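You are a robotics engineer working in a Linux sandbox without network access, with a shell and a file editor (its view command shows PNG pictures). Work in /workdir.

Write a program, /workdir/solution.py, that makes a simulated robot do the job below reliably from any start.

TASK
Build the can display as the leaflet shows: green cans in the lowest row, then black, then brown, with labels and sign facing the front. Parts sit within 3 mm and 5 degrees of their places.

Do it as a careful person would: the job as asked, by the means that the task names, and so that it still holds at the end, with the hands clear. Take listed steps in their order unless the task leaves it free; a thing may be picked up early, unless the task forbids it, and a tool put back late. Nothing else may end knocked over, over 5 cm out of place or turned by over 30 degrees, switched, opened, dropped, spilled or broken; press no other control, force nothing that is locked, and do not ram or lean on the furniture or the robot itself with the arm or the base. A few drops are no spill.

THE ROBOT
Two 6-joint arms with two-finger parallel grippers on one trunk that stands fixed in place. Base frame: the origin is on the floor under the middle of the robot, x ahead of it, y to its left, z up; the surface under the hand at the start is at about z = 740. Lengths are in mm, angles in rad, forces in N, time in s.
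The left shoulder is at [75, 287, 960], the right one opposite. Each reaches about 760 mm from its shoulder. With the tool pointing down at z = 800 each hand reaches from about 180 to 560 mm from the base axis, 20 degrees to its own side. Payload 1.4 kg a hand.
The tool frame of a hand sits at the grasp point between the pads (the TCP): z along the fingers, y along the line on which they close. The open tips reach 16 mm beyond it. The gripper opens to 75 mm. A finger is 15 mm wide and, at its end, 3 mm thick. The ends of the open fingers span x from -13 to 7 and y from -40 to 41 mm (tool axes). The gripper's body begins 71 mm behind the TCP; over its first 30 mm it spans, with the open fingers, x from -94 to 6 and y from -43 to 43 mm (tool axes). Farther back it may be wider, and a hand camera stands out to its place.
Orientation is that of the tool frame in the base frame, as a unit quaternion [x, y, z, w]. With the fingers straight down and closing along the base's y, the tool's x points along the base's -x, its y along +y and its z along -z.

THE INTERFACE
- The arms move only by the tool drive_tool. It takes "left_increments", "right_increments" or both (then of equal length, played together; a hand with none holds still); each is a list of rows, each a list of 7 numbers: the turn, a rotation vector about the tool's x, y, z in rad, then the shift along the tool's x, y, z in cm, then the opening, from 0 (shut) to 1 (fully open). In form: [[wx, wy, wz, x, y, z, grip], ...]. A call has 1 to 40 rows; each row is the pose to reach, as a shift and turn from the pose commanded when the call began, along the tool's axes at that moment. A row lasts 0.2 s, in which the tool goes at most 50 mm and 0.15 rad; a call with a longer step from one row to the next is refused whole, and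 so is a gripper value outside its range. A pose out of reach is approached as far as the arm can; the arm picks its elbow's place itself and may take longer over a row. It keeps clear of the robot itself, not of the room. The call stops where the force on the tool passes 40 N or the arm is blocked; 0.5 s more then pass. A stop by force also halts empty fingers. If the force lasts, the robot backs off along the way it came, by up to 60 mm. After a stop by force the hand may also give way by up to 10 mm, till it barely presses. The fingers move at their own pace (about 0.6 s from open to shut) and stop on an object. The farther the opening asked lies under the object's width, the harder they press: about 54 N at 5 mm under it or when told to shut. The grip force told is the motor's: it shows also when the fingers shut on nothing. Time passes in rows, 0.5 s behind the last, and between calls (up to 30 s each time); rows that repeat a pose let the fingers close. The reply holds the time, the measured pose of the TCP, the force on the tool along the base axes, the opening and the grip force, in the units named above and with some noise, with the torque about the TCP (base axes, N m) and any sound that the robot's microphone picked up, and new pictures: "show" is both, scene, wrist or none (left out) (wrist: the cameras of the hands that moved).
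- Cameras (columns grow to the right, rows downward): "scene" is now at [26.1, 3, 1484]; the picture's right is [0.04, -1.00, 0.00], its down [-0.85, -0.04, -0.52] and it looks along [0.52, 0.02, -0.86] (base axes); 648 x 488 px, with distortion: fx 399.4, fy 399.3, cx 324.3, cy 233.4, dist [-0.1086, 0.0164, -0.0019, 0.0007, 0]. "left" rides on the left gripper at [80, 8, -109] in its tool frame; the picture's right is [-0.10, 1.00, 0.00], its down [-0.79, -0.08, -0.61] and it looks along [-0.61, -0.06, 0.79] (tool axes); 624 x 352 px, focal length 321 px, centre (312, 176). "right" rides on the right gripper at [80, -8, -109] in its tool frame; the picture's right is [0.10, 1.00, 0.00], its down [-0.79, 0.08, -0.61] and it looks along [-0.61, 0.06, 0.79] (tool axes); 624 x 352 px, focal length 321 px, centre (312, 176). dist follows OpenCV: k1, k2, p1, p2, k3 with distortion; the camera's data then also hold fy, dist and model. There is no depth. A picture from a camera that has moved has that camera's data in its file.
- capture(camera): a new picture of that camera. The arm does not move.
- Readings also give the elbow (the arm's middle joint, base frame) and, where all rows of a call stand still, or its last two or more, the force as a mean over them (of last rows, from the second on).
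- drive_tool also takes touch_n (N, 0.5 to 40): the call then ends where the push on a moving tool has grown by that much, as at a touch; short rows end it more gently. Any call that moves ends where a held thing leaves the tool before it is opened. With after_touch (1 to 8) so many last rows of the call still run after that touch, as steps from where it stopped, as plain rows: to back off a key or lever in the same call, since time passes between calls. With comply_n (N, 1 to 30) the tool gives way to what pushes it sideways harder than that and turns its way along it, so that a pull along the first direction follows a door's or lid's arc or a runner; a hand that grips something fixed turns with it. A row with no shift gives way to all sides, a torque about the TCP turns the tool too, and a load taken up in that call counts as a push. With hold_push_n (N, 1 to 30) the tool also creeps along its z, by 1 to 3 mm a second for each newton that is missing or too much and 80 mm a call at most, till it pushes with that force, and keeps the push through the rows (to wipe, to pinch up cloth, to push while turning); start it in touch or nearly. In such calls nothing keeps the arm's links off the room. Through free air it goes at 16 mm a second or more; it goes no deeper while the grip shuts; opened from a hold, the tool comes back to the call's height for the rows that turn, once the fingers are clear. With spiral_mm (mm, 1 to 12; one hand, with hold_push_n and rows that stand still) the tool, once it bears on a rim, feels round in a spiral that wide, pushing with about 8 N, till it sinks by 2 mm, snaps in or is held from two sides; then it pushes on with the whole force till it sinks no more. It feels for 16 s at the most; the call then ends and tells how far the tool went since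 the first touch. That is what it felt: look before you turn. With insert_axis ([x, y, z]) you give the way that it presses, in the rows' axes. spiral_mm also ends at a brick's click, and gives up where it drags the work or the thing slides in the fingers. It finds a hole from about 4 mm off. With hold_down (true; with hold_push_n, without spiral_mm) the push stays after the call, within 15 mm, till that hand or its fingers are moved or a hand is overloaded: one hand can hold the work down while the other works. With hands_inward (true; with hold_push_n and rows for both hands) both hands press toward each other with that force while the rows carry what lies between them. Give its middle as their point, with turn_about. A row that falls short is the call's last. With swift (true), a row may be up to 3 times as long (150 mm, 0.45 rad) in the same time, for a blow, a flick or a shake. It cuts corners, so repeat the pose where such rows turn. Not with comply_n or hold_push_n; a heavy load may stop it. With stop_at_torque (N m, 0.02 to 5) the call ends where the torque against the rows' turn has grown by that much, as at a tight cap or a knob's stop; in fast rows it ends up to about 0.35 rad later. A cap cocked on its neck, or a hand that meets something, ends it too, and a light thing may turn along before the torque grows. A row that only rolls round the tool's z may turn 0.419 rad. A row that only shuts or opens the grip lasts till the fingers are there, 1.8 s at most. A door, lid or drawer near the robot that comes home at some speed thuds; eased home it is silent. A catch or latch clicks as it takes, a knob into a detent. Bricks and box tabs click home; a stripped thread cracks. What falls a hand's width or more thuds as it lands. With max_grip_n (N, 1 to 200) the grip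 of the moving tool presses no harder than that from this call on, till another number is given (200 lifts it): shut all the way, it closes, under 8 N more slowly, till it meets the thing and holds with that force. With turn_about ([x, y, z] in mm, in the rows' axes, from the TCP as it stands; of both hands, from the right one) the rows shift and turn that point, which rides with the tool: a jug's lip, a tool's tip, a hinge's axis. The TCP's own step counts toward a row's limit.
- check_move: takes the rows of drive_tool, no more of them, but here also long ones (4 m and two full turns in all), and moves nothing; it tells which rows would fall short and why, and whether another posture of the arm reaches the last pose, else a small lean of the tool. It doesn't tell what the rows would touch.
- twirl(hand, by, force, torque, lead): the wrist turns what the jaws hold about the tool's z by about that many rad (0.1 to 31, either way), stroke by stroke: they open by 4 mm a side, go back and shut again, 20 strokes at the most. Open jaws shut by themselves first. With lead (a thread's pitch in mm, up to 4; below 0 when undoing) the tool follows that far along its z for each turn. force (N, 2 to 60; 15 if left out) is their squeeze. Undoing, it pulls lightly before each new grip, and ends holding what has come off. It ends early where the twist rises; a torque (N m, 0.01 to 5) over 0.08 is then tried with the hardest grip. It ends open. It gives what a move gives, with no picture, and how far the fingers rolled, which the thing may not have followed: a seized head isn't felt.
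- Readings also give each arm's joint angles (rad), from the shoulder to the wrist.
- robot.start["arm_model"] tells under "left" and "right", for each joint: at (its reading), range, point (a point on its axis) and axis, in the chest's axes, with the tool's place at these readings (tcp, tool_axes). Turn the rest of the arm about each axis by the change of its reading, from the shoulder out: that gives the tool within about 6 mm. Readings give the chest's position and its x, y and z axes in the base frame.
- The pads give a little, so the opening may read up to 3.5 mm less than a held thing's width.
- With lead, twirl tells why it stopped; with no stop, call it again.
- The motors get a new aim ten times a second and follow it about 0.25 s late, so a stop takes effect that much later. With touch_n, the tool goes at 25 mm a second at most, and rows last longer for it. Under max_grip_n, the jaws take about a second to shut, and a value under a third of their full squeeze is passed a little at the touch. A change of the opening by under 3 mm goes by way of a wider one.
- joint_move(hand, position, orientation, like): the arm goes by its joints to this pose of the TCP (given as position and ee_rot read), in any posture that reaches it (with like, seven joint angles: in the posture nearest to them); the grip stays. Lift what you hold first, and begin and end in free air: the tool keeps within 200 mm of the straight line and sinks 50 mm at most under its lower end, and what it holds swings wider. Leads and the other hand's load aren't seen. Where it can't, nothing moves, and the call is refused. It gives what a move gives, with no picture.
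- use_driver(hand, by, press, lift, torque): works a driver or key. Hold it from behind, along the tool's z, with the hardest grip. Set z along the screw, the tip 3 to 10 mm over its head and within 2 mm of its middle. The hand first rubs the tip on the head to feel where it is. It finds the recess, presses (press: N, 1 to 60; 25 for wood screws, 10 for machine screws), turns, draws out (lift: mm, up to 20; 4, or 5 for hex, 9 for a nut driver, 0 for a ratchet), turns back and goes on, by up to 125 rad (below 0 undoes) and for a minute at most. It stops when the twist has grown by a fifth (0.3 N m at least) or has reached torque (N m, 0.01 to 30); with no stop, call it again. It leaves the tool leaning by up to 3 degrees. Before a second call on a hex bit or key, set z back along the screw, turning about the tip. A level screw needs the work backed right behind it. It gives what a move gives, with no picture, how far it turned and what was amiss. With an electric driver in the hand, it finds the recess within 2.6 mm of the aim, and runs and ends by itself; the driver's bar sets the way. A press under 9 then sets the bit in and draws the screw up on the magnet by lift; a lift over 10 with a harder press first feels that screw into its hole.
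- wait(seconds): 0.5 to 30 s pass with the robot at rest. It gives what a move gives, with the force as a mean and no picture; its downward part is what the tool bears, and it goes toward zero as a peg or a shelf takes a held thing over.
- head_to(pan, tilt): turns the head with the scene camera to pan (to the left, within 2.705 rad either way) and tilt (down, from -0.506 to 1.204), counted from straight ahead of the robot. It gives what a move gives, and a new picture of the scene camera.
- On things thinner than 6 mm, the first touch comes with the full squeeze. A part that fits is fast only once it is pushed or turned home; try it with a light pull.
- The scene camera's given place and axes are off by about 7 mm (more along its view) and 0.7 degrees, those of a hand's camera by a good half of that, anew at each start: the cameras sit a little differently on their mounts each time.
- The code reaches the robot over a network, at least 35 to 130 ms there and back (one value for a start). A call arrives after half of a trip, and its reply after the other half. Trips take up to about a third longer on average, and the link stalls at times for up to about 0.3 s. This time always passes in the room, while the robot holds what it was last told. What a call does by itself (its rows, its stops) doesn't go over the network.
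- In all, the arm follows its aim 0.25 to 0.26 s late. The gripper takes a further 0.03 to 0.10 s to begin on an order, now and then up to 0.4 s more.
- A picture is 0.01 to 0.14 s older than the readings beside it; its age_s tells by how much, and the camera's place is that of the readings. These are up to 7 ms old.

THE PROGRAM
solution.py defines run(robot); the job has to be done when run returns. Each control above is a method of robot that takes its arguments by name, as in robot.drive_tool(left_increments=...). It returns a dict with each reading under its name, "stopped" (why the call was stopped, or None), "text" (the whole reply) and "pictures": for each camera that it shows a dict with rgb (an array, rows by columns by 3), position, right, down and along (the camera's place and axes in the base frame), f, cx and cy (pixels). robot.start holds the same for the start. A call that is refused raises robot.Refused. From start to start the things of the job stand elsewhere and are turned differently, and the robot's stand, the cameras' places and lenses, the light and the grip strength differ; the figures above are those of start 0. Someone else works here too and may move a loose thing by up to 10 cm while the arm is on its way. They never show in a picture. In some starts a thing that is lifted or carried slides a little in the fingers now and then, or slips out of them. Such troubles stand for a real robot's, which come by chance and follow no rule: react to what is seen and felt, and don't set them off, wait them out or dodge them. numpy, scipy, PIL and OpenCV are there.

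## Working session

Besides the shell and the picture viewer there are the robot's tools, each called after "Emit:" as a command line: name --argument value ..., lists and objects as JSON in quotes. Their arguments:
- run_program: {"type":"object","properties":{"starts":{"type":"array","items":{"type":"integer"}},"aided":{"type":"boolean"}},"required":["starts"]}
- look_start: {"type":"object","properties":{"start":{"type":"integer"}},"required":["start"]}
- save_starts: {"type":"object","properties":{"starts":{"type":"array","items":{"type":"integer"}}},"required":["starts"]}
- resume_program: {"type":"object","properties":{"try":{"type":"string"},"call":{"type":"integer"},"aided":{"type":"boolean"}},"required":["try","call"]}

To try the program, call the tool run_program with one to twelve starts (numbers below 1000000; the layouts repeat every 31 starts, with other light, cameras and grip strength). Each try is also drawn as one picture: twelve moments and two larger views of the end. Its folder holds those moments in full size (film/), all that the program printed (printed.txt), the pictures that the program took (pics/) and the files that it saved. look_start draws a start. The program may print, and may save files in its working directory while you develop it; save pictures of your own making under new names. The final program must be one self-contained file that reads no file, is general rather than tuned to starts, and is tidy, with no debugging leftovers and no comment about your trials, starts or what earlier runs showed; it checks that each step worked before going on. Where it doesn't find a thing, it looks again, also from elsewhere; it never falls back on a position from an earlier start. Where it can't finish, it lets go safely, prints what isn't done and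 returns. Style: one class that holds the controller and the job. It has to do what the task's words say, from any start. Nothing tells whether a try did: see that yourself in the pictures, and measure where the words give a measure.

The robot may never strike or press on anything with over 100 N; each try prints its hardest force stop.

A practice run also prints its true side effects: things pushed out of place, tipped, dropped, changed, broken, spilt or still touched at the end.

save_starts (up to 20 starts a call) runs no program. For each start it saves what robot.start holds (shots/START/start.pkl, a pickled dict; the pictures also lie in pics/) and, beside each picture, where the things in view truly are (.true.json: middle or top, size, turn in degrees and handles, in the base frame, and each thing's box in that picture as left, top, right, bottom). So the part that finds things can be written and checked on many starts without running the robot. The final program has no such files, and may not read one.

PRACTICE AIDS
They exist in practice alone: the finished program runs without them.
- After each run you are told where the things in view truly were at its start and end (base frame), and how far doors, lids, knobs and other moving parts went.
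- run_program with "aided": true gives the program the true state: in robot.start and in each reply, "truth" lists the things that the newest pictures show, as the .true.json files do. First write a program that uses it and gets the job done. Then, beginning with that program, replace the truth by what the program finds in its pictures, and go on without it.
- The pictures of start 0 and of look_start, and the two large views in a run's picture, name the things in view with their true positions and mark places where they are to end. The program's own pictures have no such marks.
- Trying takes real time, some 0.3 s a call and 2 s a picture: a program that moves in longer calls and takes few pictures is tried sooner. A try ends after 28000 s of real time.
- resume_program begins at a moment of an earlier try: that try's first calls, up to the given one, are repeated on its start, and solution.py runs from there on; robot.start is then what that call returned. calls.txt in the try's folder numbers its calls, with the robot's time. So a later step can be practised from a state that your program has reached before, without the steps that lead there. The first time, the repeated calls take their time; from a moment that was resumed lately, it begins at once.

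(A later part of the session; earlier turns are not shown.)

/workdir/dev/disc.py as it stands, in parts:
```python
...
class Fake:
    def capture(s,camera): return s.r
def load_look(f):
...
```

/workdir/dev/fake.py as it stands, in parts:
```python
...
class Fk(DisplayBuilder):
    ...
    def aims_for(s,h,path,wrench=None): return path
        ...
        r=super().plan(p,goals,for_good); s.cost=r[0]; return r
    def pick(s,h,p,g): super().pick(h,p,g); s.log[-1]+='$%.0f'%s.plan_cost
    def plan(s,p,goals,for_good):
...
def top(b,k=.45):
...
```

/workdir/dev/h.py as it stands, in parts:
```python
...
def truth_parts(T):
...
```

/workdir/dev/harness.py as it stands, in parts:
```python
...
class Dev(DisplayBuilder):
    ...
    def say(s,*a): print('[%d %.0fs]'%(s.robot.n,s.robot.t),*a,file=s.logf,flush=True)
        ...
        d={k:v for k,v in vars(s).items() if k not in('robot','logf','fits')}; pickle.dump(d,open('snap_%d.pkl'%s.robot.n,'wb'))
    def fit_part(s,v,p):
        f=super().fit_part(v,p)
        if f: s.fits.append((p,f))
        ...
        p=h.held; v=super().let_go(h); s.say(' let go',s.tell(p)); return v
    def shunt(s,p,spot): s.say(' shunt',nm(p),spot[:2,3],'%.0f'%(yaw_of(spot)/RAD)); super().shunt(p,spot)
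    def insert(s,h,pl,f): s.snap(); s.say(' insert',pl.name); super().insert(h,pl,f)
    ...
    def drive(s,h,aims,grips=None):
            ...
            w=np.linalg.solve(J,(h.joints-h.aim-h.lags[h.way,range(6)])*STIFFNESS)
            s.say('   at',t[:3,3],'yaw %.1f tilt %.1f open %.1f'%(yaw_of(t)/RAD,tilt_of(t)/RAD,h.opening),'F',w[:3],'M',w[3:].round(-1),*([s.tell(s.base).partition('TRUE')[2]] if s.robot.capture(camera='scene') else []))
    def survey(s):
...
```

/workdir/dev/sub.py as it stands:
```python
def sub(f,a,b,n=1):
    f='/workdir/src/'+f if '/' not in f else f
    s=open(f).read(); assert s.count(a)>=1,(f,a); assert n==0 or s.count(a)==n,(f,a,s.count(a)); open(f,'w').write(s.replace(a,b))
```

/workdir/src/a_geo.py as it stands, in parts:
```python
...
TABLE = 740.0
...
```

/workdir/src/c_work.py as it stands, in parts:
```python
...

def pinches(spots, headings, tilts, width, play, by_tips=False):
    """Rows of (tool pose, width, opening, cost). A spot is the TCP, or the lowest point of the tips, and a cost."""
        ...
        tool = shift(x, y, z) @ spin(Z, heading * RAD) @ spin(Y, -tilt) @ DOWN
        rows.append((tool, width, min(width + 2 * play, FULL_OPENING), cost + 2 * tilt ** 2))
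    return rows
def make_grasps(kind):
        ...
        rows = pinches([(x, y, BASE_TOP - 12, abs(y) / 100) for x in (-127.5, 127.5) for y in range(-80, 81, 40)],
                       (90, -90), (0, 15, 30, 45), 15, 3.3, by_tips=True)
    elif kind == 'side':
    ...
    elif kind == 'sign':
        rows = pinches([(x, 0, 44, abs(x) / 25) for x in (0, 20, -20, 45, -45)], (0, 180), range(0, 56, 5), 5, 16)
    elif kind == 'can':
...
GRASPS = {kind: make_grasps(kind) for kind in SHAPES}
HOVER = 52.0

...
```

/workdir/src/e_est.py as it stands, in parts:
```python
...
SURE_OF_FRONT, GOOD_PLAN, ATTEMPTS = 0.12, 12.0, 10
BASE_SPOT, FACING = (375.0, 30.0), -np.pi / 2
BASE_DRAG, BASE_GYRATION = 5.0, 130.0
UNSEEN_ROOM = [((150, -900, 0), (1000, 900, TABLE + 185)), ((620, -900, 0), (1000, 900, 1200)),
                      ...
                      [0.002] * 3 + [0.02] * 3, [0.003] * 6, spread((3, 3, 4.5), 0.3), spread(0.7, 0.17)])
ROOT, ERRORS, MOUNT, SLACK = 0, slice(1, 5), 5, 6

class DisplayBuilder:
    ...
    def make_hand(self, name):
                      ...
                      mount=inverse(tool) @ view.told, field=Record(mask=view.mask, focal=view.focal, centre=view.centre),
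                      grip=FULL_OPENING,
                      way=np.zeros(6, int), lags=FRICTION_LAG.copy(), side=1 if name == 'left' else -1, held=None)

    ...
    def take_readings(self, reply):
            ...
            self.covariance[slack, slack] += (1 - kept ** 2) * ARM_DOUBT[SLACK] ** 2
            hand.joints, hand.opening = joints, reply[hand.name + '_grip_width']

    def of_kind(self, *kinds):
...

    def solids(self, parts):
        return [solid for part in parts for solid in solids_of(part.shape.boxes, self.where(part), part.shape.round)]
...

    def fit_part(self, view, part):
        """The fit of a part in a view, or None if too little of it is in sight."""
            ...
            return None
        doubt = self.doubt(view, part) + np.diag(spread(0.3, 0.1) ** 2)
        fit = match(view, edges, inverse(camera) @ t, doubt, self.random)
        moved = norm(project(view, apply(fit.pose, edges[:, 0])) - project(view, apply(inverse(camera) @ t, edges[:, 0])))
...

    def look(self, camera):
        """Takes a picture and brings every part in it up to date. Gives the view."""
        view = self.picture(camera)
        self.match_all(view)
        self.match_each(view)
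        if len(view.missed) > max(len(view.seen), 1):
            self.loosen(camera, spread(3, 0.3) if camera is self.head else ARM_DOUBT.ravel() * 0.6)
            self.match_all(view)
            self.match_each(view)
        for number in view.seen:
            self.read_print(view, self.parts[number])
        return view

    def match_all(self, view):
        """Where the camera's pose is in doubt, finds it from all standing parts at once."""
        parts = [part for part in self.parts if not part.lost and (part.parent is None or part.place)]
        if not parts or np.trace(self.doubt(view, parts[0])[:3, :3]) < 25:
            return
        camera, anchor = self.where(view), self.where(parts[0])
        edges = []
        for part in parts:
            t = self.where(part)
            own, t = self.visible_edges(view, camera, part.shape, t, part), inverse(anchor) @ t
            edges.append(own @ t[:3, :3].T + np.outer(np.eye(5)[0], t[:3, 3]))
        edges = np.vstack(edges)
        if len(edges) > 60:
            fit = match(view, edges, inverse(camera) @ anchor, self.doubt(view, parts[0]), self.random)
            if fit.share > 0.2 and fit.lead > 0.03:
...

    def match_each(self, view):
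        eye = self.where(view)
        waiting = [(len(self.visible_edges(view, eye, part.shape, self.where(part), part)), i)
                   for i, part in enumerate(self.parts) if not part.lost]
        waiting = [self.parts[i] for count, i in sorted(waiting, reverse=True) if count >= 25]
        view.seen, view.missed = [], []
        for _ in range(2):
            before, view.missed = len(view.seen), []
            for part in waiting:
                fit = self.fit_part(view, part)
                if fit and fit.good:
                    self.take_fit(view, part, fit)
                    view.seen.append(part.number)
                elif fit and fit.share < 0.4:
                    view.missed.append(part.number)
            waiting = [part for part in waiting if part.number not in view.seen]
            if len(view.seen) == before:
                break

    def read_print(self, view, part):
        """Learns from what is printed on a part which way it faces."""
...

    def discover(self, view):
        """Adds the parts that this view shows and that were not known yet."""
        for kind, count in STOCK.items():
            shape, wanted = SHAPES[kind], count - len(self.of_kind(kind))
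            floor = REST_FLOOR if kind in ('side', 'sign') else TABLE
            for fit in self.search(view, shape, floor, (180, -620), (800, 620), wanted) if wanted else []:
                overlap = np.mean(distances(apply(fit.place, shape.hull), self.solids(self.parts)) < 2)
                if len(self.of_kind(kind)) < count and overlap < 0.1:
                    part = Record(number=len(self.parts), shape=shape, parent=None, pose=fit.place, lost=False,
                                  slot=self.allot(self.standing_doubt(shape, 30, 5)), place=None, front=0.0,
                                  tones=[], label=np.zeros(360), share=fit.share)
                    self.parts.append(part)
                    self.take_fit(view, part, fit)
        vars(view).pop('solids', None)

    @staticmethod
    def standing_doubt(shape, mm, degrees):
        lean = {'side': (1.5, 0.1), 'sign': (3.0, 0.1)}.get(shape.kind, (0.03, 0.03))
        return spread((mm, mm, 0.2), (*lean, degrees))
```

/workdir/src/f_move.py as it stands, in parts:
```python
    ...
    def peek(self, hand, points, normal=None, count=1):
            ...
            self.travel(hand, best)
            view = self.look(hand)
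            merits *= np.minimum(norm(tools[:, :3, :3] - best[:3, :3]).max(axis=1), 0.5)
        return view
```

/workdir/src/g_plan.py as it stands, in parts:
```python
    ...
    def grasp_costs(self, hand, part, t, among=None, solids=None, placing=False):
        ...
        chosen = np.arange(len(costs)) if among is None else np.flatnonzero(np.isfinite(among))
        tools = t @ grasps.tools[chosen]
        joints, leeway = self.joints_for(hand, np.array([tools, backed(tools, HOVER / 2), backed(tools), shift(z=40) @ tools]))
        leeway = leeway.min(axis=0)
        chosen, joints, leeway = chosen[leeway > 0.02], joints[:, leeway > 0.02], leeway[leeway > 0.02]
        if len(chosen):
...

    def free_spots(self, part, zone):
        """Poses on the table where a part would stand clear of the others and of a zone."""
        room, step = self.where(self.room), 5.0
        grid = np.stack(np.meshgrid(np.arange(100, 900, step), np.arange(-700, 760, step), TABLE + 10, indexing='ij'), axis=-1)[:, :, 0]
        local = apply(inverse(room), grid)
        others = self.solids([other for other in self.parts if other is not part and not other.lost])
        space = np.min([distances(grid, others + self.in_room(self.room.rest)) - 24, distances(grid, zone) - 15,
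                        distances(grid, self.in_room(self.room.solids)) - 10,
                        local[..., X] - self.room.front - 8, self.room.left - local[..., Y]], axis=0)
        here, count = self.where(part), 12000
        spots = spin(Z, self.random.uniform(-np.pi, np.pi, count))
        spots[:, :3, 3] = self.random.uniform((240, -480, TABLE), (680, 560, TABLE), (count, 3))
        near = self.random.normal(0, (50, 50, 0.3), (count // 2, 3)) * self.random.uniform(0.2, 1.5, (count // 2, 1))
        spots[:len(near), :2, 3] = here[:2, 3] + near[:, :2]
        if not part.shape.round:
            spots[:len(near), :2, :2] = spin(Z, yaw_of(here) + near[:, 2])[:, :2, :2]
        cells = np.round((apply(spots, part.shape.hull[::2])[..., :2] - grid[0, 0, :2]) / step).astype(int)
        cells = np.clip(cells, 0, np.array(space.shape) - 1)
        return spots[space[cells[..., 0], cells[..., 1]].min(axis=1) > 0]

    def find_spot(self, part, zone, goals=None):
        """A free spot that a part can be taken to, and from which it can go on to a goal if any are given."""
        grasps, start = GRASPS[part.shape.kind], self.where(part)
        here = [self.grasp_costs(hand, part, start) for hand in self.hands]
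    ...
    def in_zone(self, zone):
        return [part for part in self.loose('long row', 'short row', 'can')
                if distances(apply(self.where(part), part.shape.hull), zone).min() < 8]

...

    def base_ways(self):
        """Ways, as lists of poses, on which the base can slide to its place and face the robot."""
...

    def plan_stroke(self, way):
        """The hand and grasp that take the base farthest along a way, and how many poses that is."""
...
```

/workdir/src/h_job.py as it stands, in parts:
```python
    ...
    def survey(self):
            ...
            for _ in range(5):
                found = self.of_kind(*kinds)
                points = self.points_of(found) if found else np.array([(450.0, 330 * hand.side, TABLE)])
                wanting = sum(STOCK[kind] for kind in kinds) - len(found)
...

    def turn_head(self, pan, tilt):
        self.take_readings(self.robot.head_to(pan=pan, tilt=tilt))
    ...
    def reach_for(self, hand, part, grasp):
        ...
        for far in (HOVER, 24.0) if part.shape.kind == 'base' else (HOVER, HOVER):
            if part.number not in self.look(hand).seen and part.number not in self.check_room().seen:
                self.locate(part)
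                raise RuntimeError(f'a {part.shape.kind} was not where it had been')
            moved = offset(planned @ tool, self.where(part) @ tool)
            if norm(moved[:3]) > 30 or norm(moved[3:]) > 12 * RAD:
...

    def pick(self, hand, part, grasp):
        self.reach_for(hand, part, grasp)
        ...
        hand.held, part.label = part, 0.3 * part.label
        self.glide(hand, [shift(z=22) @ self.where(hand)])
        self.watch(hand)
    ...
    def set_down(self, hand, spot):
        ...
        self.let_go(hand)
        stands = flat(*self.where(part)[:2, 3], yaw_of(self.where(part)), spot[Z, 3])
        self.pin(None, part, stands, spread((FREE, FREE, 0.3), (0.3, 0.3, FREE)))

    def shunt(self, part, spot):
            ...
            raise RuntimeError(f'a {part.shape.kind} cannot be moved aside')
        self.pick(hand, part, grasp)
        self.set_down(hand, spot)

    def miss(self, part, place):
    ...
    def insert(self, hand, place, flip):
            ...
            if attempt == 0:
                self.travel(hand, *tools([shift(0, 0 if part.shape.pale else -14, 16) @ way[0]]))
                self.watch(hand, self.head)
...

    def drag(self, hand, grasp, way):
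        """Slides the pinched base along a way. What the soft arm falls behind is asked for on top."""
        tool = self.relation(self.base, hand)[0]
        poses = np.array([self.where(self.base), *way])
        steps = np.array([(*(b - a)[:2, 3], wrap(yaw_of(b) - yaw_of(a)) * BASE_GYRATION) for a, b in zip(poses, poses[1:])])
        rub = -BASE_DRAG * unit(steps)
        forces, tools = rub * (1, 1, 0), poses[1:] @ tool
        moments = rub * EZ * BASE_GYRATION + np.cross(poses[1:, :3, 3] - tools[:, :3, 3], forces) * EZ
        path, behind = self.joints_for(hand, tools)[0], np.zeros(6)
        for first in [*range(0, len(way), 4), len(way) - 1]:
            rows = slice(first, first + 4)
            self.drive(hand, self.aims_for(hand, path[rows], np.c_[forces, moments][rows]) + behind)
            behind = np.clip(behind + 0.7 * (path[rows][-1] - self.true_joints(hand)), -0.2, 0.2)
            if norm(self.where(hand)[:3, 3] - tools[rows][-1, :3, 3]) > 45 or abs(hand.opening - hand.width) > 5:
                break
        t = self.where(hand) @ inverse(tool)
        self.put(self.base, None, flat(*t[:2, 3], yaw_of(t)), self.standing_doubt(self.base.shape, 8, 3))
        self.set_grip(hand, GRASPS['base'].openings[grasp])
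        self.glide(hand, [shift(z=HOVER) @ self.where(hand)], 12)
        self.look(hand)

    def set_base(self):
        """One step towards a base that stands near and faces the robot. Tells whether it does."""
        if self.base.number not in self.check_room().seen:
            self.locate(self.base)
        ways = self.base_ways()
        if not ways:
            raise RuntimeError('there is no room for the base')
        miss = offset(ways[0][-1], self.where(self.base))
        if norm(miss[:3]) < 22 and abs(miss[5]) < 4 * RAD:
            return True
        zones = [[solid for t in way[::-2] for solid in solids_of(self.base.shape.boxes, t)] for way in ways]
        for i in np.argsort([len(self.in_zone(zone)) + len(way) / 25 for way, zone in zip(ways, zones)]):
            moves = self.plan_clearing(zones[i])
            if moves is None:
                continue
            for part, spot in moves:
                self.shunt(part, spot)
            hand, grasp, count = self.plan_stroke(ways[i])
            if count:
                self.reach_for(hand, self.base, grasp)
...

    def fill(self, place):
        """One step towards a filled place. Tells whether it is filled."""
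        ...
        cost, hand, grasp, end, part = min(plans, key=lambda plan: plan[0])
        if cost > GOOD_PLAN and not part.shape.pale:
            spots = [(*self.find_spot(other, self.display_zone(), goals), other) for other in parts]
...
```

Emit:
resume_program --try "015_start27" --call 72 --aided true

```text
start 27: the program ran to its end; ended at 137 s after 28 calls; force stops 0; side effects: none; picture: runs/016_start27/film.png
truly, at the start (base frame, mm): display base middle [362.0, 86.0, 752.0], turned 90.0 degrees; stepped side middle [428.0, -94.0, 835.0], turned -2.0 degrees; stepped side middle [426.0, -139.0, 835.0], turned -2.0 degrees; three-well shelf middle [313.0, 389.0, 746.0], turned -104.0 degrees; slim sweet corn tuna can middle [305.0, -255.0, 768.0], turned -125.0 degrees; slim sweet corn tuna can middle [388.0, -337.0, 768.0], turned -65.0 degrees; slim sweet corn tuna can middle [659.0, -195.0, 768.0], turned -46.0 degrees; three-well shelf middle [430.0, 384.0, 746.0], turned -90.0 degrees; slim hot pepper tuna can middle [259.0, -358.0, 768.0], turned -67.0 degrees; slim hot pepper tuna can middle [471.0, -255.0, 768.0], turned -45.0 degrees; slim hot pepper tuna can middle [650.0, -294.0, 768.0], turned -161.0 degrees; two-well shelf middle [582.0, 373.0, 746.0], turned -110.0 degrees; slim sweet pepper tuna can middle [388.0, -255.0, 768.0], turned -45.0 degrees; slim sweet pepper tuna can middle [471.0, -336.0, 768.0], turned -108.0 degrees; header sign middle [425.0, -184.0, 778.0], turned 178.0 degrees; panel rest middle [426.0, -139.0, 750.0], turned -92.0 degrees
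truly, at the end (base frame, mm): display base middle [355.0, 123.0, 752.0], turned -59.0 degrees; stepped side middle [426.0, -98.0, 835.0], turned 0.0 degrees; stepped side middle [426.0, -143.0, 835.0], turned 0.0 degrees; three-well shelf middle [289.0, 420.0, 746.0], turned -109.0 degrees; slim sweet corn tuna can middle [305.0, -255.0, 768.0], turned -125.0 degrees; slim sweet corn tuna can middle [388.0, -337.0, 768.0], turned -65.0 degrees; slim sweet corn tuna can middle [659.0, -195.0, 768.0], turned -46.0 degrees; three-well shelf middle [464.0, 429.0, 746.0], turned -89.0 degrees; slim hot pepper tuna can middle [259.0, -358.0, 768.0], turned -67.0 degrees; slim hot pepper tuna can middle [471.0, -255.0, 768.0], turned -45.0 degrees; slim hot pepper tuna can middle [650.0, -294.0, 768.0], turned -161.0 degrees; two-well shelf middle [582.0, 373.0, 746.0], turned -110.0 degrees; slim sweet pepper tuna can middle [388.0, -255.0, 768.0], turned -45.0 degrees; slim sweet pepper tuna can middle [471.0, -336.0, 768.0], turned -108.0 degrees; header sign middle [426.0, -188.0, 778.0], turned 180.0 degrees; panel rest middle [426.0, -143.0, 750.0], turned -90.0 degrees
[72] [(375, 120, 85), (375, 120, 69), (375, 120, 53), (375, 120, 37), (375, 120, 21), (375, 120, 5), (375, 120, -10), (375, 120, -26), (375, 120, -42), (375, 120, -58)]
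calls 100 t 136.5 placed 0
```

```bash
cd /workdir && cat $(ls -d runs/* | tail -1)/log.txt | cut -c1-250
```

```text
[72 0s] PRINT [(375, 120, 85), (375, 120, 69), (375, 120, 53), (375, 120, 37), (375, 120, 21), (375, 120, 5), (375, 120, -10), (375, 120, -26), (375, 120, -42), (375, 120, -58)]
[72 0s]  drag 42 [375. 120.] -66
[74 118s]    at [367.  120.8 740.6] yaw 84.5 tilt 0.9 open 15.0 F [-2.7  0.1  0. ] M [-100. -590.  560.]  [374.0, 114.0, 752.0] 88.0 0 z[740.0, 765.0]
[76 119s]    at [370.3 123.9 742.5] yaw 71.7 tilt 1.8 open 15.4 F [-3.9  2.9  0.1] M [-610. -820.  790.]  [380.0, 113.0, 752.0] 76.0 0 z[740.0, 765.0]
[78 121s]    at [383.  116.  738.5] yaw 54.4 tilt 1.6 open 15.5 F [0.2 1.5 0.3] M [-410.   90.  750.]  [388.0, 102.0, 753.0] 59.0 0 z[740.0, 765.0]
[80 122s]    at [385.5 116.7 737.5] yaw 38.5 tilt 2.5 open 16.1 F [-5.9  4.5  0.6] M [-1180. -1530.   730.]  [388.0, 98.0, 753.0] 46.0 0 z[740.0, 765.0]
[82 124s]    at [380.2 115.4 737.6] yaw 21.6 tilt 1.6 open 16.4 F [-5.2  4.   0.6] M [-1170. -1380.   680.]  [378.0, 95.0, 752.0] 29.0 0 z[740.0, 765.0]
[84 125s]    at [377.3 117.3 739.2] yaw 5.7 tilt 0.9 open 17.4 F [-5.2  4.4  0.9] M [-1300. -1360.   630.]  [369.0, 92.0, 752.0] 16.0 0 z[740.0, 765.0]
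[86 127s]    at [378.9 122.  739.3] yaw -9.4 tilt 0.6 open 18.2 F [ 4.7 -0.3  1.3] M [ -40. 1020.  910.]  [361.0, 94.0, 753.0] 3.0 0 z[740.0, 765.0]
[88 128s]    at [377.  121.6 739.9] yaw -26.2 tilt 0.8 open 19.0 F [2.5 0.3 1.3] M [-180.  510.  860.]  [351.0, 97.0, 752.0] -12.0 0 z[740.0, 765.0]
[90 130s]    at [367.6 119.3 741.3] yaw -44.2 tilt 1.2 open 17.8 F [-5.6  4.5  1.3] M [-1320. -1240.   510.]  [345.0, 108.0, 752.0] -34.0 0 z[740.0, 765.0]
[92 131s]    at [373.9 123.1 740.6] yaw -57.5 tilt 0.4 open 16.6 F [-1.4  2.1  1.6] M [-640. -230.  700.]  [350.0, 119.0, 753.0] -49.0 0 z[740.0, 765.0]
[94 132s]    at [379.5 122.7 740.5] yaw -65.4 tilt 0.7 open 17.0 F [ 1.9 -0.1  1.6] M [-20. 480. 810.]  [352.0, 122.0, 753.0] -56.0 0 z[740.0, 765.0]
[96 133s]    at [377.9 122.7 740.5] yaw -66.8 tilt 0.5 open 16.6 F [0.9 1.1 1.5] M [-290.  200.  660.]  [354.0, 123.0, 752.0] -58.0 0 z[740.0, 765.0]
[99 136s]    at [369.3 121.1 791.9] yaw -63.7 tilt 0.4 open 21.2 F [ 2.3 -2.3 -0.1] M [580. 520.  90.]  [355.0, 123.0, 752.0] -59.0 0 z[740.0, 765.0]
[100 136s]   look left 3 seen; base0*0.15/0.02/1 can10*0.20/1.00/2
[100 136s]  dragged base0 est [375.4 121.7 740. ] yaw -66.2 tilt 0.0 TRUE [355.0, 123.0, 752.0] -59.0 0 z[740.0, 765.0]
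```

```bash
cd /workdir && cat > /tmp/d.py <<'EOF'
exec(open('/workdir/dev/disc.py').read().split("if __name__")[0])
np.set_printoptions(precision=3,suppress=True,linewidth=200)
for n in (61,66,92,95,107,113):
    b,cam,T=load_look('runs/015_start27/look_%d.pkl'%n); h=cam; v=b.picture(cam)
    print(n,'joints',h.joints,'lag',h.joints-h.aim,'age',b.robot.r['pictures']['left'].get('age_s'))
    b.loosen(b.base,spread(5,2)); f=b.fit_part(v,b.base); e=b.relation(v,b.base)[0]
    tb=[t for k,t,_ in truth_parts(T) if k=='base'][0]; camT=tb@inverse(f.seen); raw=shift(*h.arm.root)@link_frames(h.arm,h.joints)[6]@h.mount
    o=offset(raw,camT); p=offset(raw,b.where(v)); print('   share %.2f'%f.share,'cam off',o[:3].round(1),(o[3:]/RAD).round(2),'pred',p[:3].round(1),(p[3:]/RAD).round(2))
    if n in(66,92,113): print(b.errors(h))
EOF
python3 /tmp/d.py
```

```text
61 joints [0.22  0.522 1.806 0.691 1.518 0.211] lag [-0.003  0.037 -0.018  0.012 -0.     0.022] age 0.024
   share 0.99 cam off [ 1.4 11.9  3.7] [5.92 3.1  1.98] pred [ 1.  13.6  5.4] [6.13 2.8  2.23]
66 joints [0.216 0.52  1.81  0.698 1.524 0.213] lag [ 0.007 -0.023  0.022 -0.018  0.005  0.018] age 0.019
   share 0.99 cam off [-2.  11.8  2.7] [5.13 2.95 2.07] pred [ 1.  14.2  4.5] [5.94 2.64 2.47]
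[[27.616 -2.495 -6.264  0.007 -0.012 -0.003]
 [ 0.008  0.006 -0.009  0.126  0.038  0.015]
 [ 0.076  0.016  0.037  0.058 -0.162 -0.296]
 [ 0.     0.001  0.001 -0.008  0.016 -0.002]
 [ 0.005  0.002  0.001  0.     0.003  0.005]
 [ 1.239  0.397  2.367 -0.008 -0.005  0.008]
 [-0.376  1.17  -0.071 -0.     0.    -0.001]]
92 joints [0.169 0.077 2.426 0.545 1.525 0.934] lag [-0.007 -0.017 -0.011  0.029 -0.006 -0.023] age 0.046
   share 0.98 cam off [-8.4  7.5  9.8] [1.72 5.6  3.61] pred [ 1.4 18.4 16.2] [2.15 4.   6.02]
[[35.414  7.622 -6.735  0.006 -0.013 -0.002]
 [ 0.006  0.005 -0.011  0.131  0.039 -0.03 ]
 [ 0.095  0.059  0.015 -0.051 -0.082 -0.341]
 [ 0.     0.001  0.001 -0.006  0.016 -0.002]
 [ 0.005  0.001  0.001  0.003  0.001  0.005]
 [ 1.182  0.187  2.081 -0.008 -0.006  0.009]
 [ 0.    -0.     0.    -0.     0.     0.   ]]
95 joints [0.14  0.084 2.396 0.545 1.525 0.897] lag [ 0.005 -0.017  0.02  -0.019 -0.004  0.01 ] age 0.035
   share 0.97 cam off [-9.2  1.9  6.4] [1.07 5.5  3.83] pred [-3.   9.3 10.8] [2.28 3.84 5.76]
107 joints [0.145 0.087 2.407 0.541 1.515 0.883] lag [ 0.008 -0.013 -0.005  0.012 -0.012 -0.01 ] age 0.019
   share 0.98 cam off [-9.2  5.5  7.5] [1.86 5.24 3.83] pred [-4.7 10.2 10.8] [2.33 4.39 5.02]
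113 joints [0.143 0.08  2.398 0.543 1.525 0.88 ] lag [ 0.004  0.021 -0.013  0.01  -0.01   0.007] age 0.026
   share 0.98 cam off [-8.8  3.7  8. ] [1.81 5.36 3.91] pred [-4.6  9.8 11.6] [2.38 4.29 5.05]
[[33.689  1.342 -8.676  0.008 -0.019 -0.001]
 [ 0.002 -0.003  0.     0.129  0.036 -0.012]
 [ 0.024  0.046  0.055 -0.041  0.032 -0.914]
 [ 0.     0.001  0.001 -0.007  0.013 -0.004]
 [ 0.003  0.001  0.001  0.001  0.001 -0.   ]
 [-1.052 -0.715  0.709 -0.009 -0.006  0.009]
 [ 0.203 -0.554 -0.086  0.001 -0.001 -0.006]]
```

```bash
cd /workdir && cat > /tmp/d.py <<'EOF'
exec(open('/workdir/dev/sv.py').read().split("if __name__")[0])
np.set_printoptions(precision=4,suppress=True,linewidth=200)
E=[];S=[]
for run in sorted(glob.glob('runs/01[345]_*')):
    if run.endswith('013_start13'): continue
    fs=sorted(glob.glob(run+'/snap_*.pkl'),key=lambda f:int(f.split('_')[-1][:-4])); b=load_snap(fs[0])
    E.append([b.errors(h) for h in b.hands]); S.append([np.sqrt(np.diag(b.covariance)[h.slot]).reshape(-1,6) for h in b.hands])
E=np.array(E);S=np.array(S)
for i,n in enumerate('root zero flex sag play mount'.split()):
    for k in (0,1): print(n,'LR'[k],'mean',E[:,k,i].mean(0),'sd',E[:,k,i].std(0),'post',S[:,k,i].mean(0))
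EOF
python3 /tmp/d.py
```

```text
root L mean [ 5.1164  0.1907 -0.3225  0.0012 -0.015  -0.0005] sd [13.825   4.2336  2.7855  0.0033  0.0062  0.0022] post [5.5786 4.6606 2.5249 0.0051 0.0083 0.0153]
root R mean [ 1.8256 -0.6249  0.9102 -0.0018 -0.0124  0.    ] sd [10.2564  3.7985  2.0012  0.003   0.0052  0.0023] post [4.7158 4.5007 2.5187 0.0032 0.0049 0.0152]
zero L mean [0.0016 0.003  0.0061 0.0108 0.0061 0.0119] sd [0.0064 0.0091 0.0065 0.0587 0.0213 0.0187] post [0.0167 0.0137 0.0124 0.0099 0.0049 0.0064]
zero R mean [ 0.0001  0.0028  0.0029 -0.0011 -0.0036 -0.0077] sd [0.0069 0.0073 0.0061 0.0409 0.0257 0.0364] post [0.0164 0.0108 0.0122 0.0093 0.0035 0.0047]
flex L mean [ 0.0596  0.0188  0.0195 -0.0098  0.0737 -0.0388] sd [0.0261 0.033  0.0225 0.13   0.106  0.1124] post [0.1361 0.1255 0.1189 0.1796 0.186  0.1436]
flex R mean [ 0.0711  0.0098  0.0042 -0.0474  0.0564 -0.0058] sd [0.0296 0.0374 0.0393 0.1021 0.0722 0.082 ] post [0.1254 0.0996 0.1029 0.1276 0.1579 0.1328]
sag L mean [ 0.      0.0004  0.0002  0.0018  0.0035 -0.0001] sd [0.     0.0005 0.0004 0.0081 0.0098 0.0002] post [0.002  0.0012 0.0019 0.0088 0.0145 0.02  ]
sag R mean [0.     0.0006 0.0002 0.007  0.0072 0.    ] sd [0.     0.0005 0.0004 0.0046 0.0087 0.0001] post [0.002  0.0008 0.0018 0.0055 0.014  0.02  ]
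play L mean [0.0021 0.0004 0.0004 0.0003 0.0004 0.0003] sd [0.0009 0.0008 0.0004 0.0006 0.0005 0.0005] post [0.0023 0.0025 0.0024 0.0028 0.0028 0.0028]
play R mean [ 0.0028  0.0006 -0.0002  0.0003  0.0001  0.0002] sd [0.0006 0.0011 0.0008 0.0008 0.0005 0.0003] post [0.0019 0.0022 0.0022 0.0026 0.0027 0.0026]
mount L mean [-0.8748 -1.1394  1.9339 -0.0014  0.0007  0.0035] sd [1.9942 2.4312 3.9322 0.0041 0.0021 0.0037] post [0.5239 0.2737 0.2155 0.002  0.0032 0.0021]
mount R mean [ 0.5182 -0.5571 -0.3273 -0.0007 -0.0005 -0.0011] sd [2.079  2.5291 6.238  0.0031 0.0026 0.0029] post [0.5026 0.261  0.211  0.0019 0.0031 0.0021]
```

```bash
cd /workdir && cat > /tmp/e.py <<'EOF'
import sys; sys.path.insert(0,'/workdir/dev'); from sub import sub
def between(f,a,b,new):
    f='/workdir/src/'+f; s=open(f).read(); i=s.index(a); j=s.index(b,i); open(f,'w').write(s[:i]+new+s[j:])
# filter
sub('e_est.py',"""            hand.joints, hand.opening = joints, reply[hand.name + '_grip_width']
""","""            swing = np.minimum(np.abs(joints - hand.aim - hand.lag), 0.05)
            self.covariance[hand.slot[6:12], hand.slot[6:12]] += (JOINT_DRIFT * swing) ** 2
            hand.joints, hand.lag, hand.opening = joints, joints - hand.aim, reply[hand.name + '_grip_width']
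""")
sub('e_est.py',"                      grip=FULL_OPENING,\n","                      grip=FULL_OPENING, lag=np.zeros(6),\n")
sub('e_est.py',"ROOT, ERRORS,","JOINT_DRIFT = np.array([0.02, 0.02, 0.03, 0.1, 0.07, 0.07])\nROOT, ERRORS,")
sub('e_est.py',"    def fit_part(self, view, part):","    def fit_part(self, view, part, leeway=0.0):")
sub('e_est.py',"np.diag(spread(0.3, 0.1) ** 2)\n        fit = match(view, edges, inverse(camera) @ t, doubt","np.diag(spread(0.3, 0.1) ** 2 + leeway ** 2)\n        fit = match(view, edges, inverse(camera) @ t, doubt")
between('e_est.py',"    def look(self","    def match_all",'''    def look(self, camera):
        """Takes a picture and brings every part in it up to date. Gives the view."""
        view = self.picture(camera)
        view.seen = []
        self.match_all(view)
        self.match_each(view)
        if len(view.odd) > len(view.seen):
            self.loosen(camera, spread(2, 0.2) if camera is self.head else (ARM_DOUBT * JOLT).ravel())
            self.match_all(view)
            self.match_each(view)
        for part, share in view.odd:
            if part.parent is None:
                leeway = self.standing_doubt(part.shape, 6, 2.5)
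                fit = self.fit_part(view, part, leeway)
                if fit and fit.good and fit.share > max(0.62, min(share + 0.15, 0.75)):
                    self.loosen(part, leeway)
                    self.take_fit(view, part, fit)
                    view.seen.append(part.number)
        view.missed = [part.number for part, share in view.odd if share < 0.35 and part.number not in view.seen]
        for number in view.missed:
            self.parts[number].misses += 1
        for number in view.seen:
            self.parts[number].misses = 0
            self.read_print(view, self.parts[number])
        return view

''')
between('e_est.py',"    def match_each(self","    def read_print",'''    def match_each(self, view):
        """Fits the parts one by one, the best shown first. Those in sight that do not fit are odd."""
        eye = self.where(view)
        waiting = [(len(self.visible_edges(view, eye, part.shape, self.where(part), part)), part.number)
                   for part in self.parts if not part.lost and part.number not in view.seen]
        waiting = [self.parts[i] for count, i in sorted(waiting, reverse=True) if count >= 25]
        for _ in range(2):
            before, view.odd = len(view.seen), []
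            for part in waiting:
                fit = self.fit_part(view, part)
                if fit and fit.good:
                    self.take_fit(view, part, fit)
                    view.seen.append(part.number)
                elif fit:
                    view.odd.append((part, fit.share))
            waiting = [part for part in waiting if part.number not in view.seen]
            if len(view.seen) == before:
                break

''')
sub('e_est.py',"ROOT, ERRORS,","JOLT = np.array([[0.2], [0.15], [0.3], [0.1], [0.5], [0], [3]])\nROOT, ERRORS,")
between('e_est.py',"    def discover(self","    @staticmethod",'''    def discover(self, view):
        """Adds the parts that this view shows and that were not known yet, or were lost."""
        for kind, count in STOCK.items():
            shape, wanted = SHAPES[kind], count - len(self.known(kind))
            floor = REST_FLOOR if shape.pale else TABLE
            for fit in self.search(view, shape, floor, (180, -620), (800, 620), wanted) if wanted else []:
                overlap = np.mean(distances(apply(fit.place, shape.hull), self.solids(self.known(*STOCK))) < 2)
                if len(self.known(kind)) < count and overlap < 0.1:
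                    if len(self.of_kind(kind)) < count:
                        self.parts.append(Record(number=len(self.parts), shape=shape, slot=self.allot(np.zeros(6)),
                                                 lost=True, place=None))
                    part = next(part for part in self.of_kind(kind) if part.lost)
                    vars(part).update(lost=False, misses=0, front=0.0, tones=[], label=np.zeros(360))
                    self.put(part, None, fit.place, self.standing_doubt(shape, 30, 5))
                    self.take_fit(view, part, fit)
        vars(view).pop('solids', None)

''')
sub('e_est.py',"    def solids(self, parts):","    def known(self, *kinds):\n        return [part for part in self.of_kind(*kinds) if not part.lost]\n\n    def solids(self, parts):")
sub('e_est.py',"BASE_SPOT, FACING = (375.0, 30.0), -np.pi / 2\nBASE_DRAG, BASE_GYRATION = 5.0, 130.0","BASE_SPOT, FACING = (360.0, 0.0), -np.pi / 2\nBASE_DRAG, BASE_GYRATION = 6.5, 105.0")
sub('h_job.py',"""                found = self.of_kind(*kinds)
""","""                self.forget_strays()
                found = self.known(*kinds)
""")
sub('h_job.py',"    def turn_head(self",'''    def forget_strays(self):
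        """Takes cans and shelves for lost once they have twice not been where they should."""
        for part in self.loose('can', 'long row', 'short row'):
            part.lost = part.misses >= 2

    def turn_head(self''')
# grasps
sub('c_work.py',"""(90, -90), (0, 15, 30, 45), 15, 3.3, by_tips=True)""","""(90, -90), (10, 20, 30, 40, 50), 15, 3.3, by_tips=True, best_tilt=40)""")
sub('c_work.py',"by_tips=False):","by_tips=False, best_tilt=0):")
sub('c_work.py',"cost + 2 * tilt ** 2","cost + (8 if best_tilt else 2) * (tilt - best_tilt * RAD) ** 2")
sub('c_work.py',"for x in (0, 20, -20, 45, -45)], (0, 180), range(0, 56, 5), 5, 16)","for x in range(-80, 81, 20)], (0, 180), range(0, 56, 5), 5, 16)")
sub('g_plan.py',"""        tools = t @ grasps.tools[chosen]
        joints, leeway = self.joints_for(hand, np.array([tools, backed(tools, HOVER / 2), backed(tools), shift(z=40) @ tools]))
""","""        tools = t @ grasps.tools[chosen]
        lifted = t @ (over_place(part.shape.kind) if placing else shift(z=LIFT)) @ grasps.tools[chosen]
        joints, leeway = self.joints_for(hand, np.array([tools, backed(tools, HOVER / 2), backed(tools), lifted]))
""")
sub('c_work.py',"HOVER = 52.0","HOVER, LIFT = 48.0, 22.0")
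open('/workdir/src/c_work.py','a').write('''

def over_place(kind):
    """The pose of a part, seen from its place, at which its way in begins."""
    return shift(0, 0 if kind == 'side' else -14, 12) @ way_in(kind, 0)[0]
''')
sub('h_job.py',"shift(0, 0 if part.shape.pale else -14, 16) @ way[0]","over_place(place.kind)")
sub('h_job.py',"shift(z=22)","shift(z=LIFT)",0)
# spots
between('g_plan.py',"    def free_spots","    def find_spot",'''    def free_spots(self, part, zone):
        """Poses where a part would stand clear of the others and of a zone. A panel stays in its groove."""
        here, step, count = self.where(part), 2.5, 30000
        if part.shape.pale:
            return np.array([self.where(self.room) @ part.home @ shift(x) for x in range(-60, 61, 10)])
        grid = np.stack(np.meshgrid(np.arange(150, 850, step), np.arange(-600, 700, step), TABLE + 10, indexing='ij'), axis=-1)[:, :, 0]
        local = apply(inverse(self.where(self.room)), grid)
        others = self.solids([other for other in self.known(*STOCK) if other is not part and other is not self.base])
        space = np.min([distances(grid, others + self.in_room(self.room.rest)) - (26 if part.shape.round else 18),
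                        distances(grid, zone) - 3, distances(grid, self.in_room(self.room.solids)) - 4,
                        local[..., X] - self.room.front - 8], axis=0)
        spots = spin(Z, self.random.uniform(-np.pi, np.pi, count))
        spots[:, :3, 3] = self.random.uniform((240, -480, TABLE), (680, 560, TABLE), (count, 3))
        near = self.random.normal(0, (60, 40, 0.3), (count * 2 // 3, 3)) * self.random.uniform(0.2, 1.5, (count * 2 // 3, 1))
        spots[:len(near), :2, 3] = here[:2, 3] + near[:, :2]
        if not part.shape.round:
            spots[:len(near), :2, :2] = spin(Z, yaw_of(here) + near[:, 2])[:, :2, :2]
        for point in part.shape.hull:
            cells = np.round((apply(spots, [point])[:, 0, :2] - grid[0, 0, :2]) / step).astype(int)
            spots = spots[space[tuple(np.clip(cells, 0, np.array(space.shape) - 1).T)] > 0]
        return spots

''')
sub('g_plan.py',"part.shape.hull), zone).min() < 8]","part.shape.hull), zone).min() < 0]")
between('g_plan.py',"    def base_ways","    def plan_stroke",'''    def base_ways(self, margin):
        """Ways, as lists of poses, on which the base can slide to its place and face the robot."""
        base = self.base
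        fixed = self.obstacles(base, *self.of_kind('long row', 'short row'))
        start = self.where(base)
        (x0, y0), yaw = start[:2, 3], yaw_of(start)

        def gap(poses):
            return distances(apply(np.array(poses), base.shape.hull), fixed).min()

        def rightmost(x, yaws, least):
            return next((y for y in np.arange(BASE_SPOT[Y], 330, 3.0) if gap([flat(x, y, a) for a in yaws]) > least), None)

        near = max(BASE_SPOT[X], apply(self.where(self.room), (self.room.front, 100, TABLE))[X] + 122)
        end, turn = rightmost(near, [FACING], 16), wrap(FACING - yaw)
        ways = []
        for turn in [turn] + [turn - np.sign(turn) * 2 * np.pi] * int(abs(turn) > 2.7):
            for x in near + np.array([0, 40, 80, 120]):
                y = rightmost(x, yaw + turn * np.linspace(0, 1, 25), margin)
                for first in ([], [(x0, y, yaw)], [(x, y0, yaw)]) if None not in (y, end) else ():
                    stops = np.array([(x0, y0, yaw), *first, (x, y, yaw), (x, y, yaw + turn), (near, end, yaw + turn)])
                    way = [flat(*stop) for a, b in zip(stops, stops[1:])
                           for stop in np.linspace(a, b, int(norm((b - a) * (1, 1, 170)) / 12 + 1.8))[1:]]
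                    if way and gap(way) > min(gap([start]) - 2, margin - 3, 12):
                        ways.append(way)
                        break
        return ways, None if end is None else flat(near, end, FACING)

''')
between('h_job.py',"    def drag(self","    def fill(self",'''    def drag(self, hand, grasp, way):
        """Slides the pinched base along a way, watching how it turns in the fingers.

        The soft arm is asked for the table's friction and for what it falls behind on top.
        """
        base = self.base
        pinch, poses = self.relation(base, hand)[0], np.array([self.where(base), *way])
        steps = np.array([(*(b - a)[:2, 3], wrap(yaw_of(b) - yaw_of(a)) * BASE_GYRATION) for a, b in zip(poses, poses[1:])])
        poses, rub = poses[1:], -BASE_DRAG * unit(steps)
        forces = rub * (1, 1, 0)
        moments = rub * EZ * BASE_GYRATION + np.cross((poses - poses @ pinch)[:, :3, 3], forces) * EZ
        slip, behind = shift(), np.zeros(6)
        self.attach(base, hand)
        try:
            for first in [*range(0, len(way), 3), len(way) - 1]:
                rows = slice(first, first + 3)
                path = self.joints_for(hand, poses[rows] @ slip @ pinch)[0]
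                self.drive(hand, self.aims_for(hand, path, np.c_[forces, moments][rows]) + behind)
                behind = np.clip(behind + 0.5 * (path[-1] - self.true_joints(hand)), -0.2, 0.2)
                play = adjoint(shift(*pinch[:3, 3])) * spread((0.5, 2, 1), (1, 1, 3))
                self.covariance[np.ix_(base.slot, base.slot)] += play @ play.T
                seen = base.number in self.look(hand).seen
                self.lay_flat(base, 0.7)
                t = self.relation(base, hand)[0] @ inverse(pinch)
                slip = flat(*t[:2, 3], yaw_of(t), 0)
                astray = norm(self.where(base)[:3, 3] - poses[rows][-1, :3, 3])
                if not seen or astray > 25 or abs(yaw_of(slip)) > 16 * RAD or hand.opening < hand.width - 3:
                    break
        finally:
            self.attach(base, None)
            self.set_grip(hand, GRASPS['base'].openings[grasp])
            self.glide(hand, [shift(z=HOVER) @ self.where(hand)], 12)
            t = self.where(base)
            self.put(base, None, flat(*t[:2, 3], yaw_of(t)), self.standing_doubt(base.shape, 6, 2.5))
        self.look(hand)

    def lay_flat(self, part, within):
        t = self.where(part)
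        self.pin(None, part, flat(*t[:2, 3], yaw_of(t)), spread((FREE, FREE, within), (within, within, FREE)))

    def set_base(self):
        """One step towards a base that stands near and faces the robot. Tells whether it does."""
        if self.base.number not in self.check_room().seen:
            self.locate(self.base)
        options = []
        for margin, penalty in ((24, 0), (14, 0.8), (7, 3), (2, 6)):
            ways, end = self.base_ways(margin)
            if end is None:
                raise RuntimeError('there is no room for the base')
            miss = offset(end, self.where(self.base))
            if norm(miss[:3]) < 25 and abs(miss[5]) < 3.5 * RAD:
                return True
            for way in ways:
                grown = self.base.shape.boxes + np.outer((-1, 1), (0.7 * margin,) * 3)
                zone = [solid for t in way[::-1] for solid in solids_of(grown, t)]
                options.append((len(self.in_zone(zone)) + len(way) / 25 + penalty, way, zone))
        for _, way, zone in sorted(options, key=lambda option: option[0]):
            moves = self.plan_clearing(zone + self.solids([self.base]))
            if moves is None:
                continue
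            for part, spot in moves:
                self.shunt(part, spot)
            hand, grasp, count = self.plan_stroke(way)
            if count:
                self.reach_for(hand, self.base, grasp)
                self.drag(hand, grasp, way[:count])
                return False
        raise RuntimeError('the base cannot be turned')

''')
sub('h_job.py',"""        stands = flat(*self.where(part)[:2, 3], yaw_of(self.where(part)), spot[Z, 3])
        self.pin(None, part, stands, spread((FREE, FREE, 0.3), (0.3, 0.3, FREE)))
""","""        if not part.shape.pale:
            self.lay_flat(part, 0.3)
""")
sub('h_job.py',"""        self.pick(hand, part, grasp)
        self.set_down(hand, spot)
""","""        self.pick(hand, part, grasp, 2.0 if part.shape.pale else LIFT)
        if part.shape.pale:
            self.glide(hand, [shift(z=z) @ spot @ inverse(part.pose) for z in (2, -1)], free=False)
            self.let_go(hand)
        else:
            self.set_down(hand, spot)
""")
sub('h_job.py',"def pick(self, hand, part, grasp):","def pick(self, hand, part, grasp, lift=LIFT):")
sub('h_job.py',"self.glide(hand, [shift(z=LIFT) @ self.where(hand)])\n        self.watch(hand)","self.glide(hand, [shift(z=lift) @ self.where(hand)])\n        self.watch(hand)")
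sub('h_job.py',"if cost > GOOD_PLAN and not part.shape.pale:","if cost > GOOD_PLAN:")
sub('h_job.py',"""            if part.number not in self.look(hand).seen and part.number not in self.check_room().seen:
                self.locate(part)
                raise RuntimeError(f'a {part.shape.kind} was not where it had been')
""","""            view = self.look(hand)
            if part.number not in view.seen and not self.refind(view, part, 130):
                self.locate(part)
                raise RuntimeError(f'a {part.shape.kind} was not where it had been')
""")
sub('/workdir/dev/fake.py',"def pick(s,h,p,g): super().pick(h,p,g);","def pick(s,h,p,g,*a): super().pick(h,p,g,*a);")
sub('/workdir/dev/fake.py',"sub","sub",0) if 0 else None
sub('/workdir/dev/harness.py',"def fit_part(s,v,p):\n        f=super().fit_part(v,p)","def fit_part(s,v,p,*a):\n        f=super().fit_part(v,p,*a)")
sub('/workdir/dev/harness.py',""",*([s.tell(s.base).partition('TRUE')[2]] if s.robot.capture(camera='scene') else []))""",")")
sub('/workdir/dev/harness.py',"    def shunt(s,p,spot)","    def lay_flat(s,p,w):\n        super().lay_flat(p,w)\n        if s.dr: s.say('     ',s.tell(p))\n    def shunt(s,p,spot)")
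EOF
python3 /tmp/e.py; export OMP_NUM_THREADS=1 OPENBLAS_NUM_THREADS=1; (timeout 560 python3 dev/fake.py 6 12 13 17 18 0 2 > /tmp/f1.txt &  timeout 560 python3 dev/fake.py 6 16 25 24 28 14 22 > /tmp/f2.txt; wait); cat /tmp/f1.txt /tmp/f2.txt | cut -c1-620
```

```text
12 OK 38s cpu, 256 s, 90 looks: [shunt(279,362)>(265,377) L:lo3/0$1] [shunt(370,334)>(366,395) L:lo7/0$1] R:ba0/40 drag(360,66,-171) L:ba0/30 drag(360,21,-90) | R:si1/35$3 | R:si2/35$3 | L:lo7/0$1 | L:lo3/0$1 | L:sh11/10$3 | R:si14/30$4
13 OK 31s cpu, 286 s, 95 looks: [shunt(291,273)>(285,328) L:lo3/0$1] [shunt(524,299)>(517,328) L:sh11/0$1] [shunt(426,291)>(657,326) L:lo7/30$12] R:ba0/30 drag(400,30,-134) L:ba0/30 drag(360,0,-90) | R:si1/35$3 | R:si2/35$3 | L:lo3/0$1 | L:lo7/40$9 | L:sh11/10$2 | R:si14/30$3
17 OK 23s cpu, 226 s, 80 looks: [shunt(279,395)>(263,438) L:lo3/0$1] [shunt(288,72)>(465,473) L:lo7/10$1] L:ba0/30 drag(360,99,-90) | L:si1/35$4 | R:si2/35$3 | L:lo3/0$1 | L:lo7/10$1 | L:sh11/10$1 | R:si14/35$6
18 OK 31s cpu, 259 s, 88 looks: [shunt(401,356)>(402,475) L:lo7/10$1] [shunt(543,333)>(512,327) L:sh11/10$1] [shunt(247,347)>(644,445) L:lo3/30$3] L:ba0/30 drag(360,87,-90) | L:si1/35$3 | R:si2/35$3 | L:lo7/10$2 | L:lo3/30$2 | L:sh11/10$1 | [shunt(321,-176)>(381,-173) R:si14/0$1] R:si14/35$6
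0 OK 14s cpu, 225 s, 82 looks: [shunt(487,366)>(478,380) L:lo7/10$1] L:ba0/40 drag(370,27,-90) | R:si1/35$3 | R:si2/35$3 | L:lo3/0$1 | L:lo7/0$1 | [shunt(614,355)>(510,325) L:sh11/20$11] L:sh11/10$1 | R:si14/30$5
2 OK 14s cpu, 235 s, 81 looks: [shunt(308,307)>(261,331) L:lo3/0$1] [shunt(434,315)>(435,317) L:lo7/10$1] L:ba0/30 drag(360,0,-90) | R:si1/35$3 | R:si2/35$3 | L:lo7/0$1 | L:lo3/10$1 | [shunt(595,251)>(510,260) L:sh11/20$11] L:sh11/10$1 | R:si14/30$3
16 OK 17s cpu, 231 s, 80 looks: [shunt(323,276)>(311,333) L:lo3/0$1] [shunt(450,316)>(452,334) L:lo7/0$1] L:ba0/30 drag(380,0,-90) | R:si1/35$3 | R:si2/35$3 | L:lo7/0$1 | L:lo3/10$1 | L:sh11/20$6 | R:si14/30$5
25 OK 27s cpu, 224 s, 77 looks: [shunt(343,295)>(334,319) L:lo3/0$1] [shunt(465,306)>(459,316) L:lo7/0$1] R:ba0/30 drag(382,0,-90) | R:si1/35$3 | R:si2/35$3 | L:lo3/0$1 | L:lo7/0$1 | L:sh11/10$2 | R:si14/35$5
24 OK 14s cpu, 163 s, 55 looks: | R:si1/35$3 | R:si2/35$3 | L:lo7/0$1 | L:lo3/0$1 | L:sh11/10$1 | R:si14/30$4
28 OK 44s cpu, 279 s, 101 looks: [shunt(338,277)>(552,485) L:lo3/20$2] [shunt(434,437)>(383,496) L:lo7/10$1] L:ba0/30 drag(368,189,174) L:ba0/30 drag(368,138,-90) | L:si1/35$3 | R:si2/35$3 | L:lo7/10$1 | L:lo3/20$2 | [shunt(651,445)>(476,454) L:sh11/40$13] L:sh11/0$1 | R:si14/45$7
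14 OK 20s cpu, 207 s, 69 looks: L:ba0/30 drag(422,78,-90) | L:si1/50$5 | R:si2/35$3 | L:lo3/0$1 | L:lo7/10$2 | [shunt(628,390)>(500,399) L:sh11/30$12] L:sh11/10$2 | R:si14/50$8
22 OK 18s cpu, 246 s, 85 looks: [shunt(362,307)>(574,318) L:lo3/0$1] [shunt(464,314)>(388,329) L:lo7/0$1] R:ba0/40 drag(378,0,-90) | R:si1/35$3 | R:si2/35$3 | L:lo7/0$1 | L:lo3/0$1 | [shunt(693,273)>(508,279) L:sh11/40$13] L:sh11/10$1 | R:si14/30$4
```

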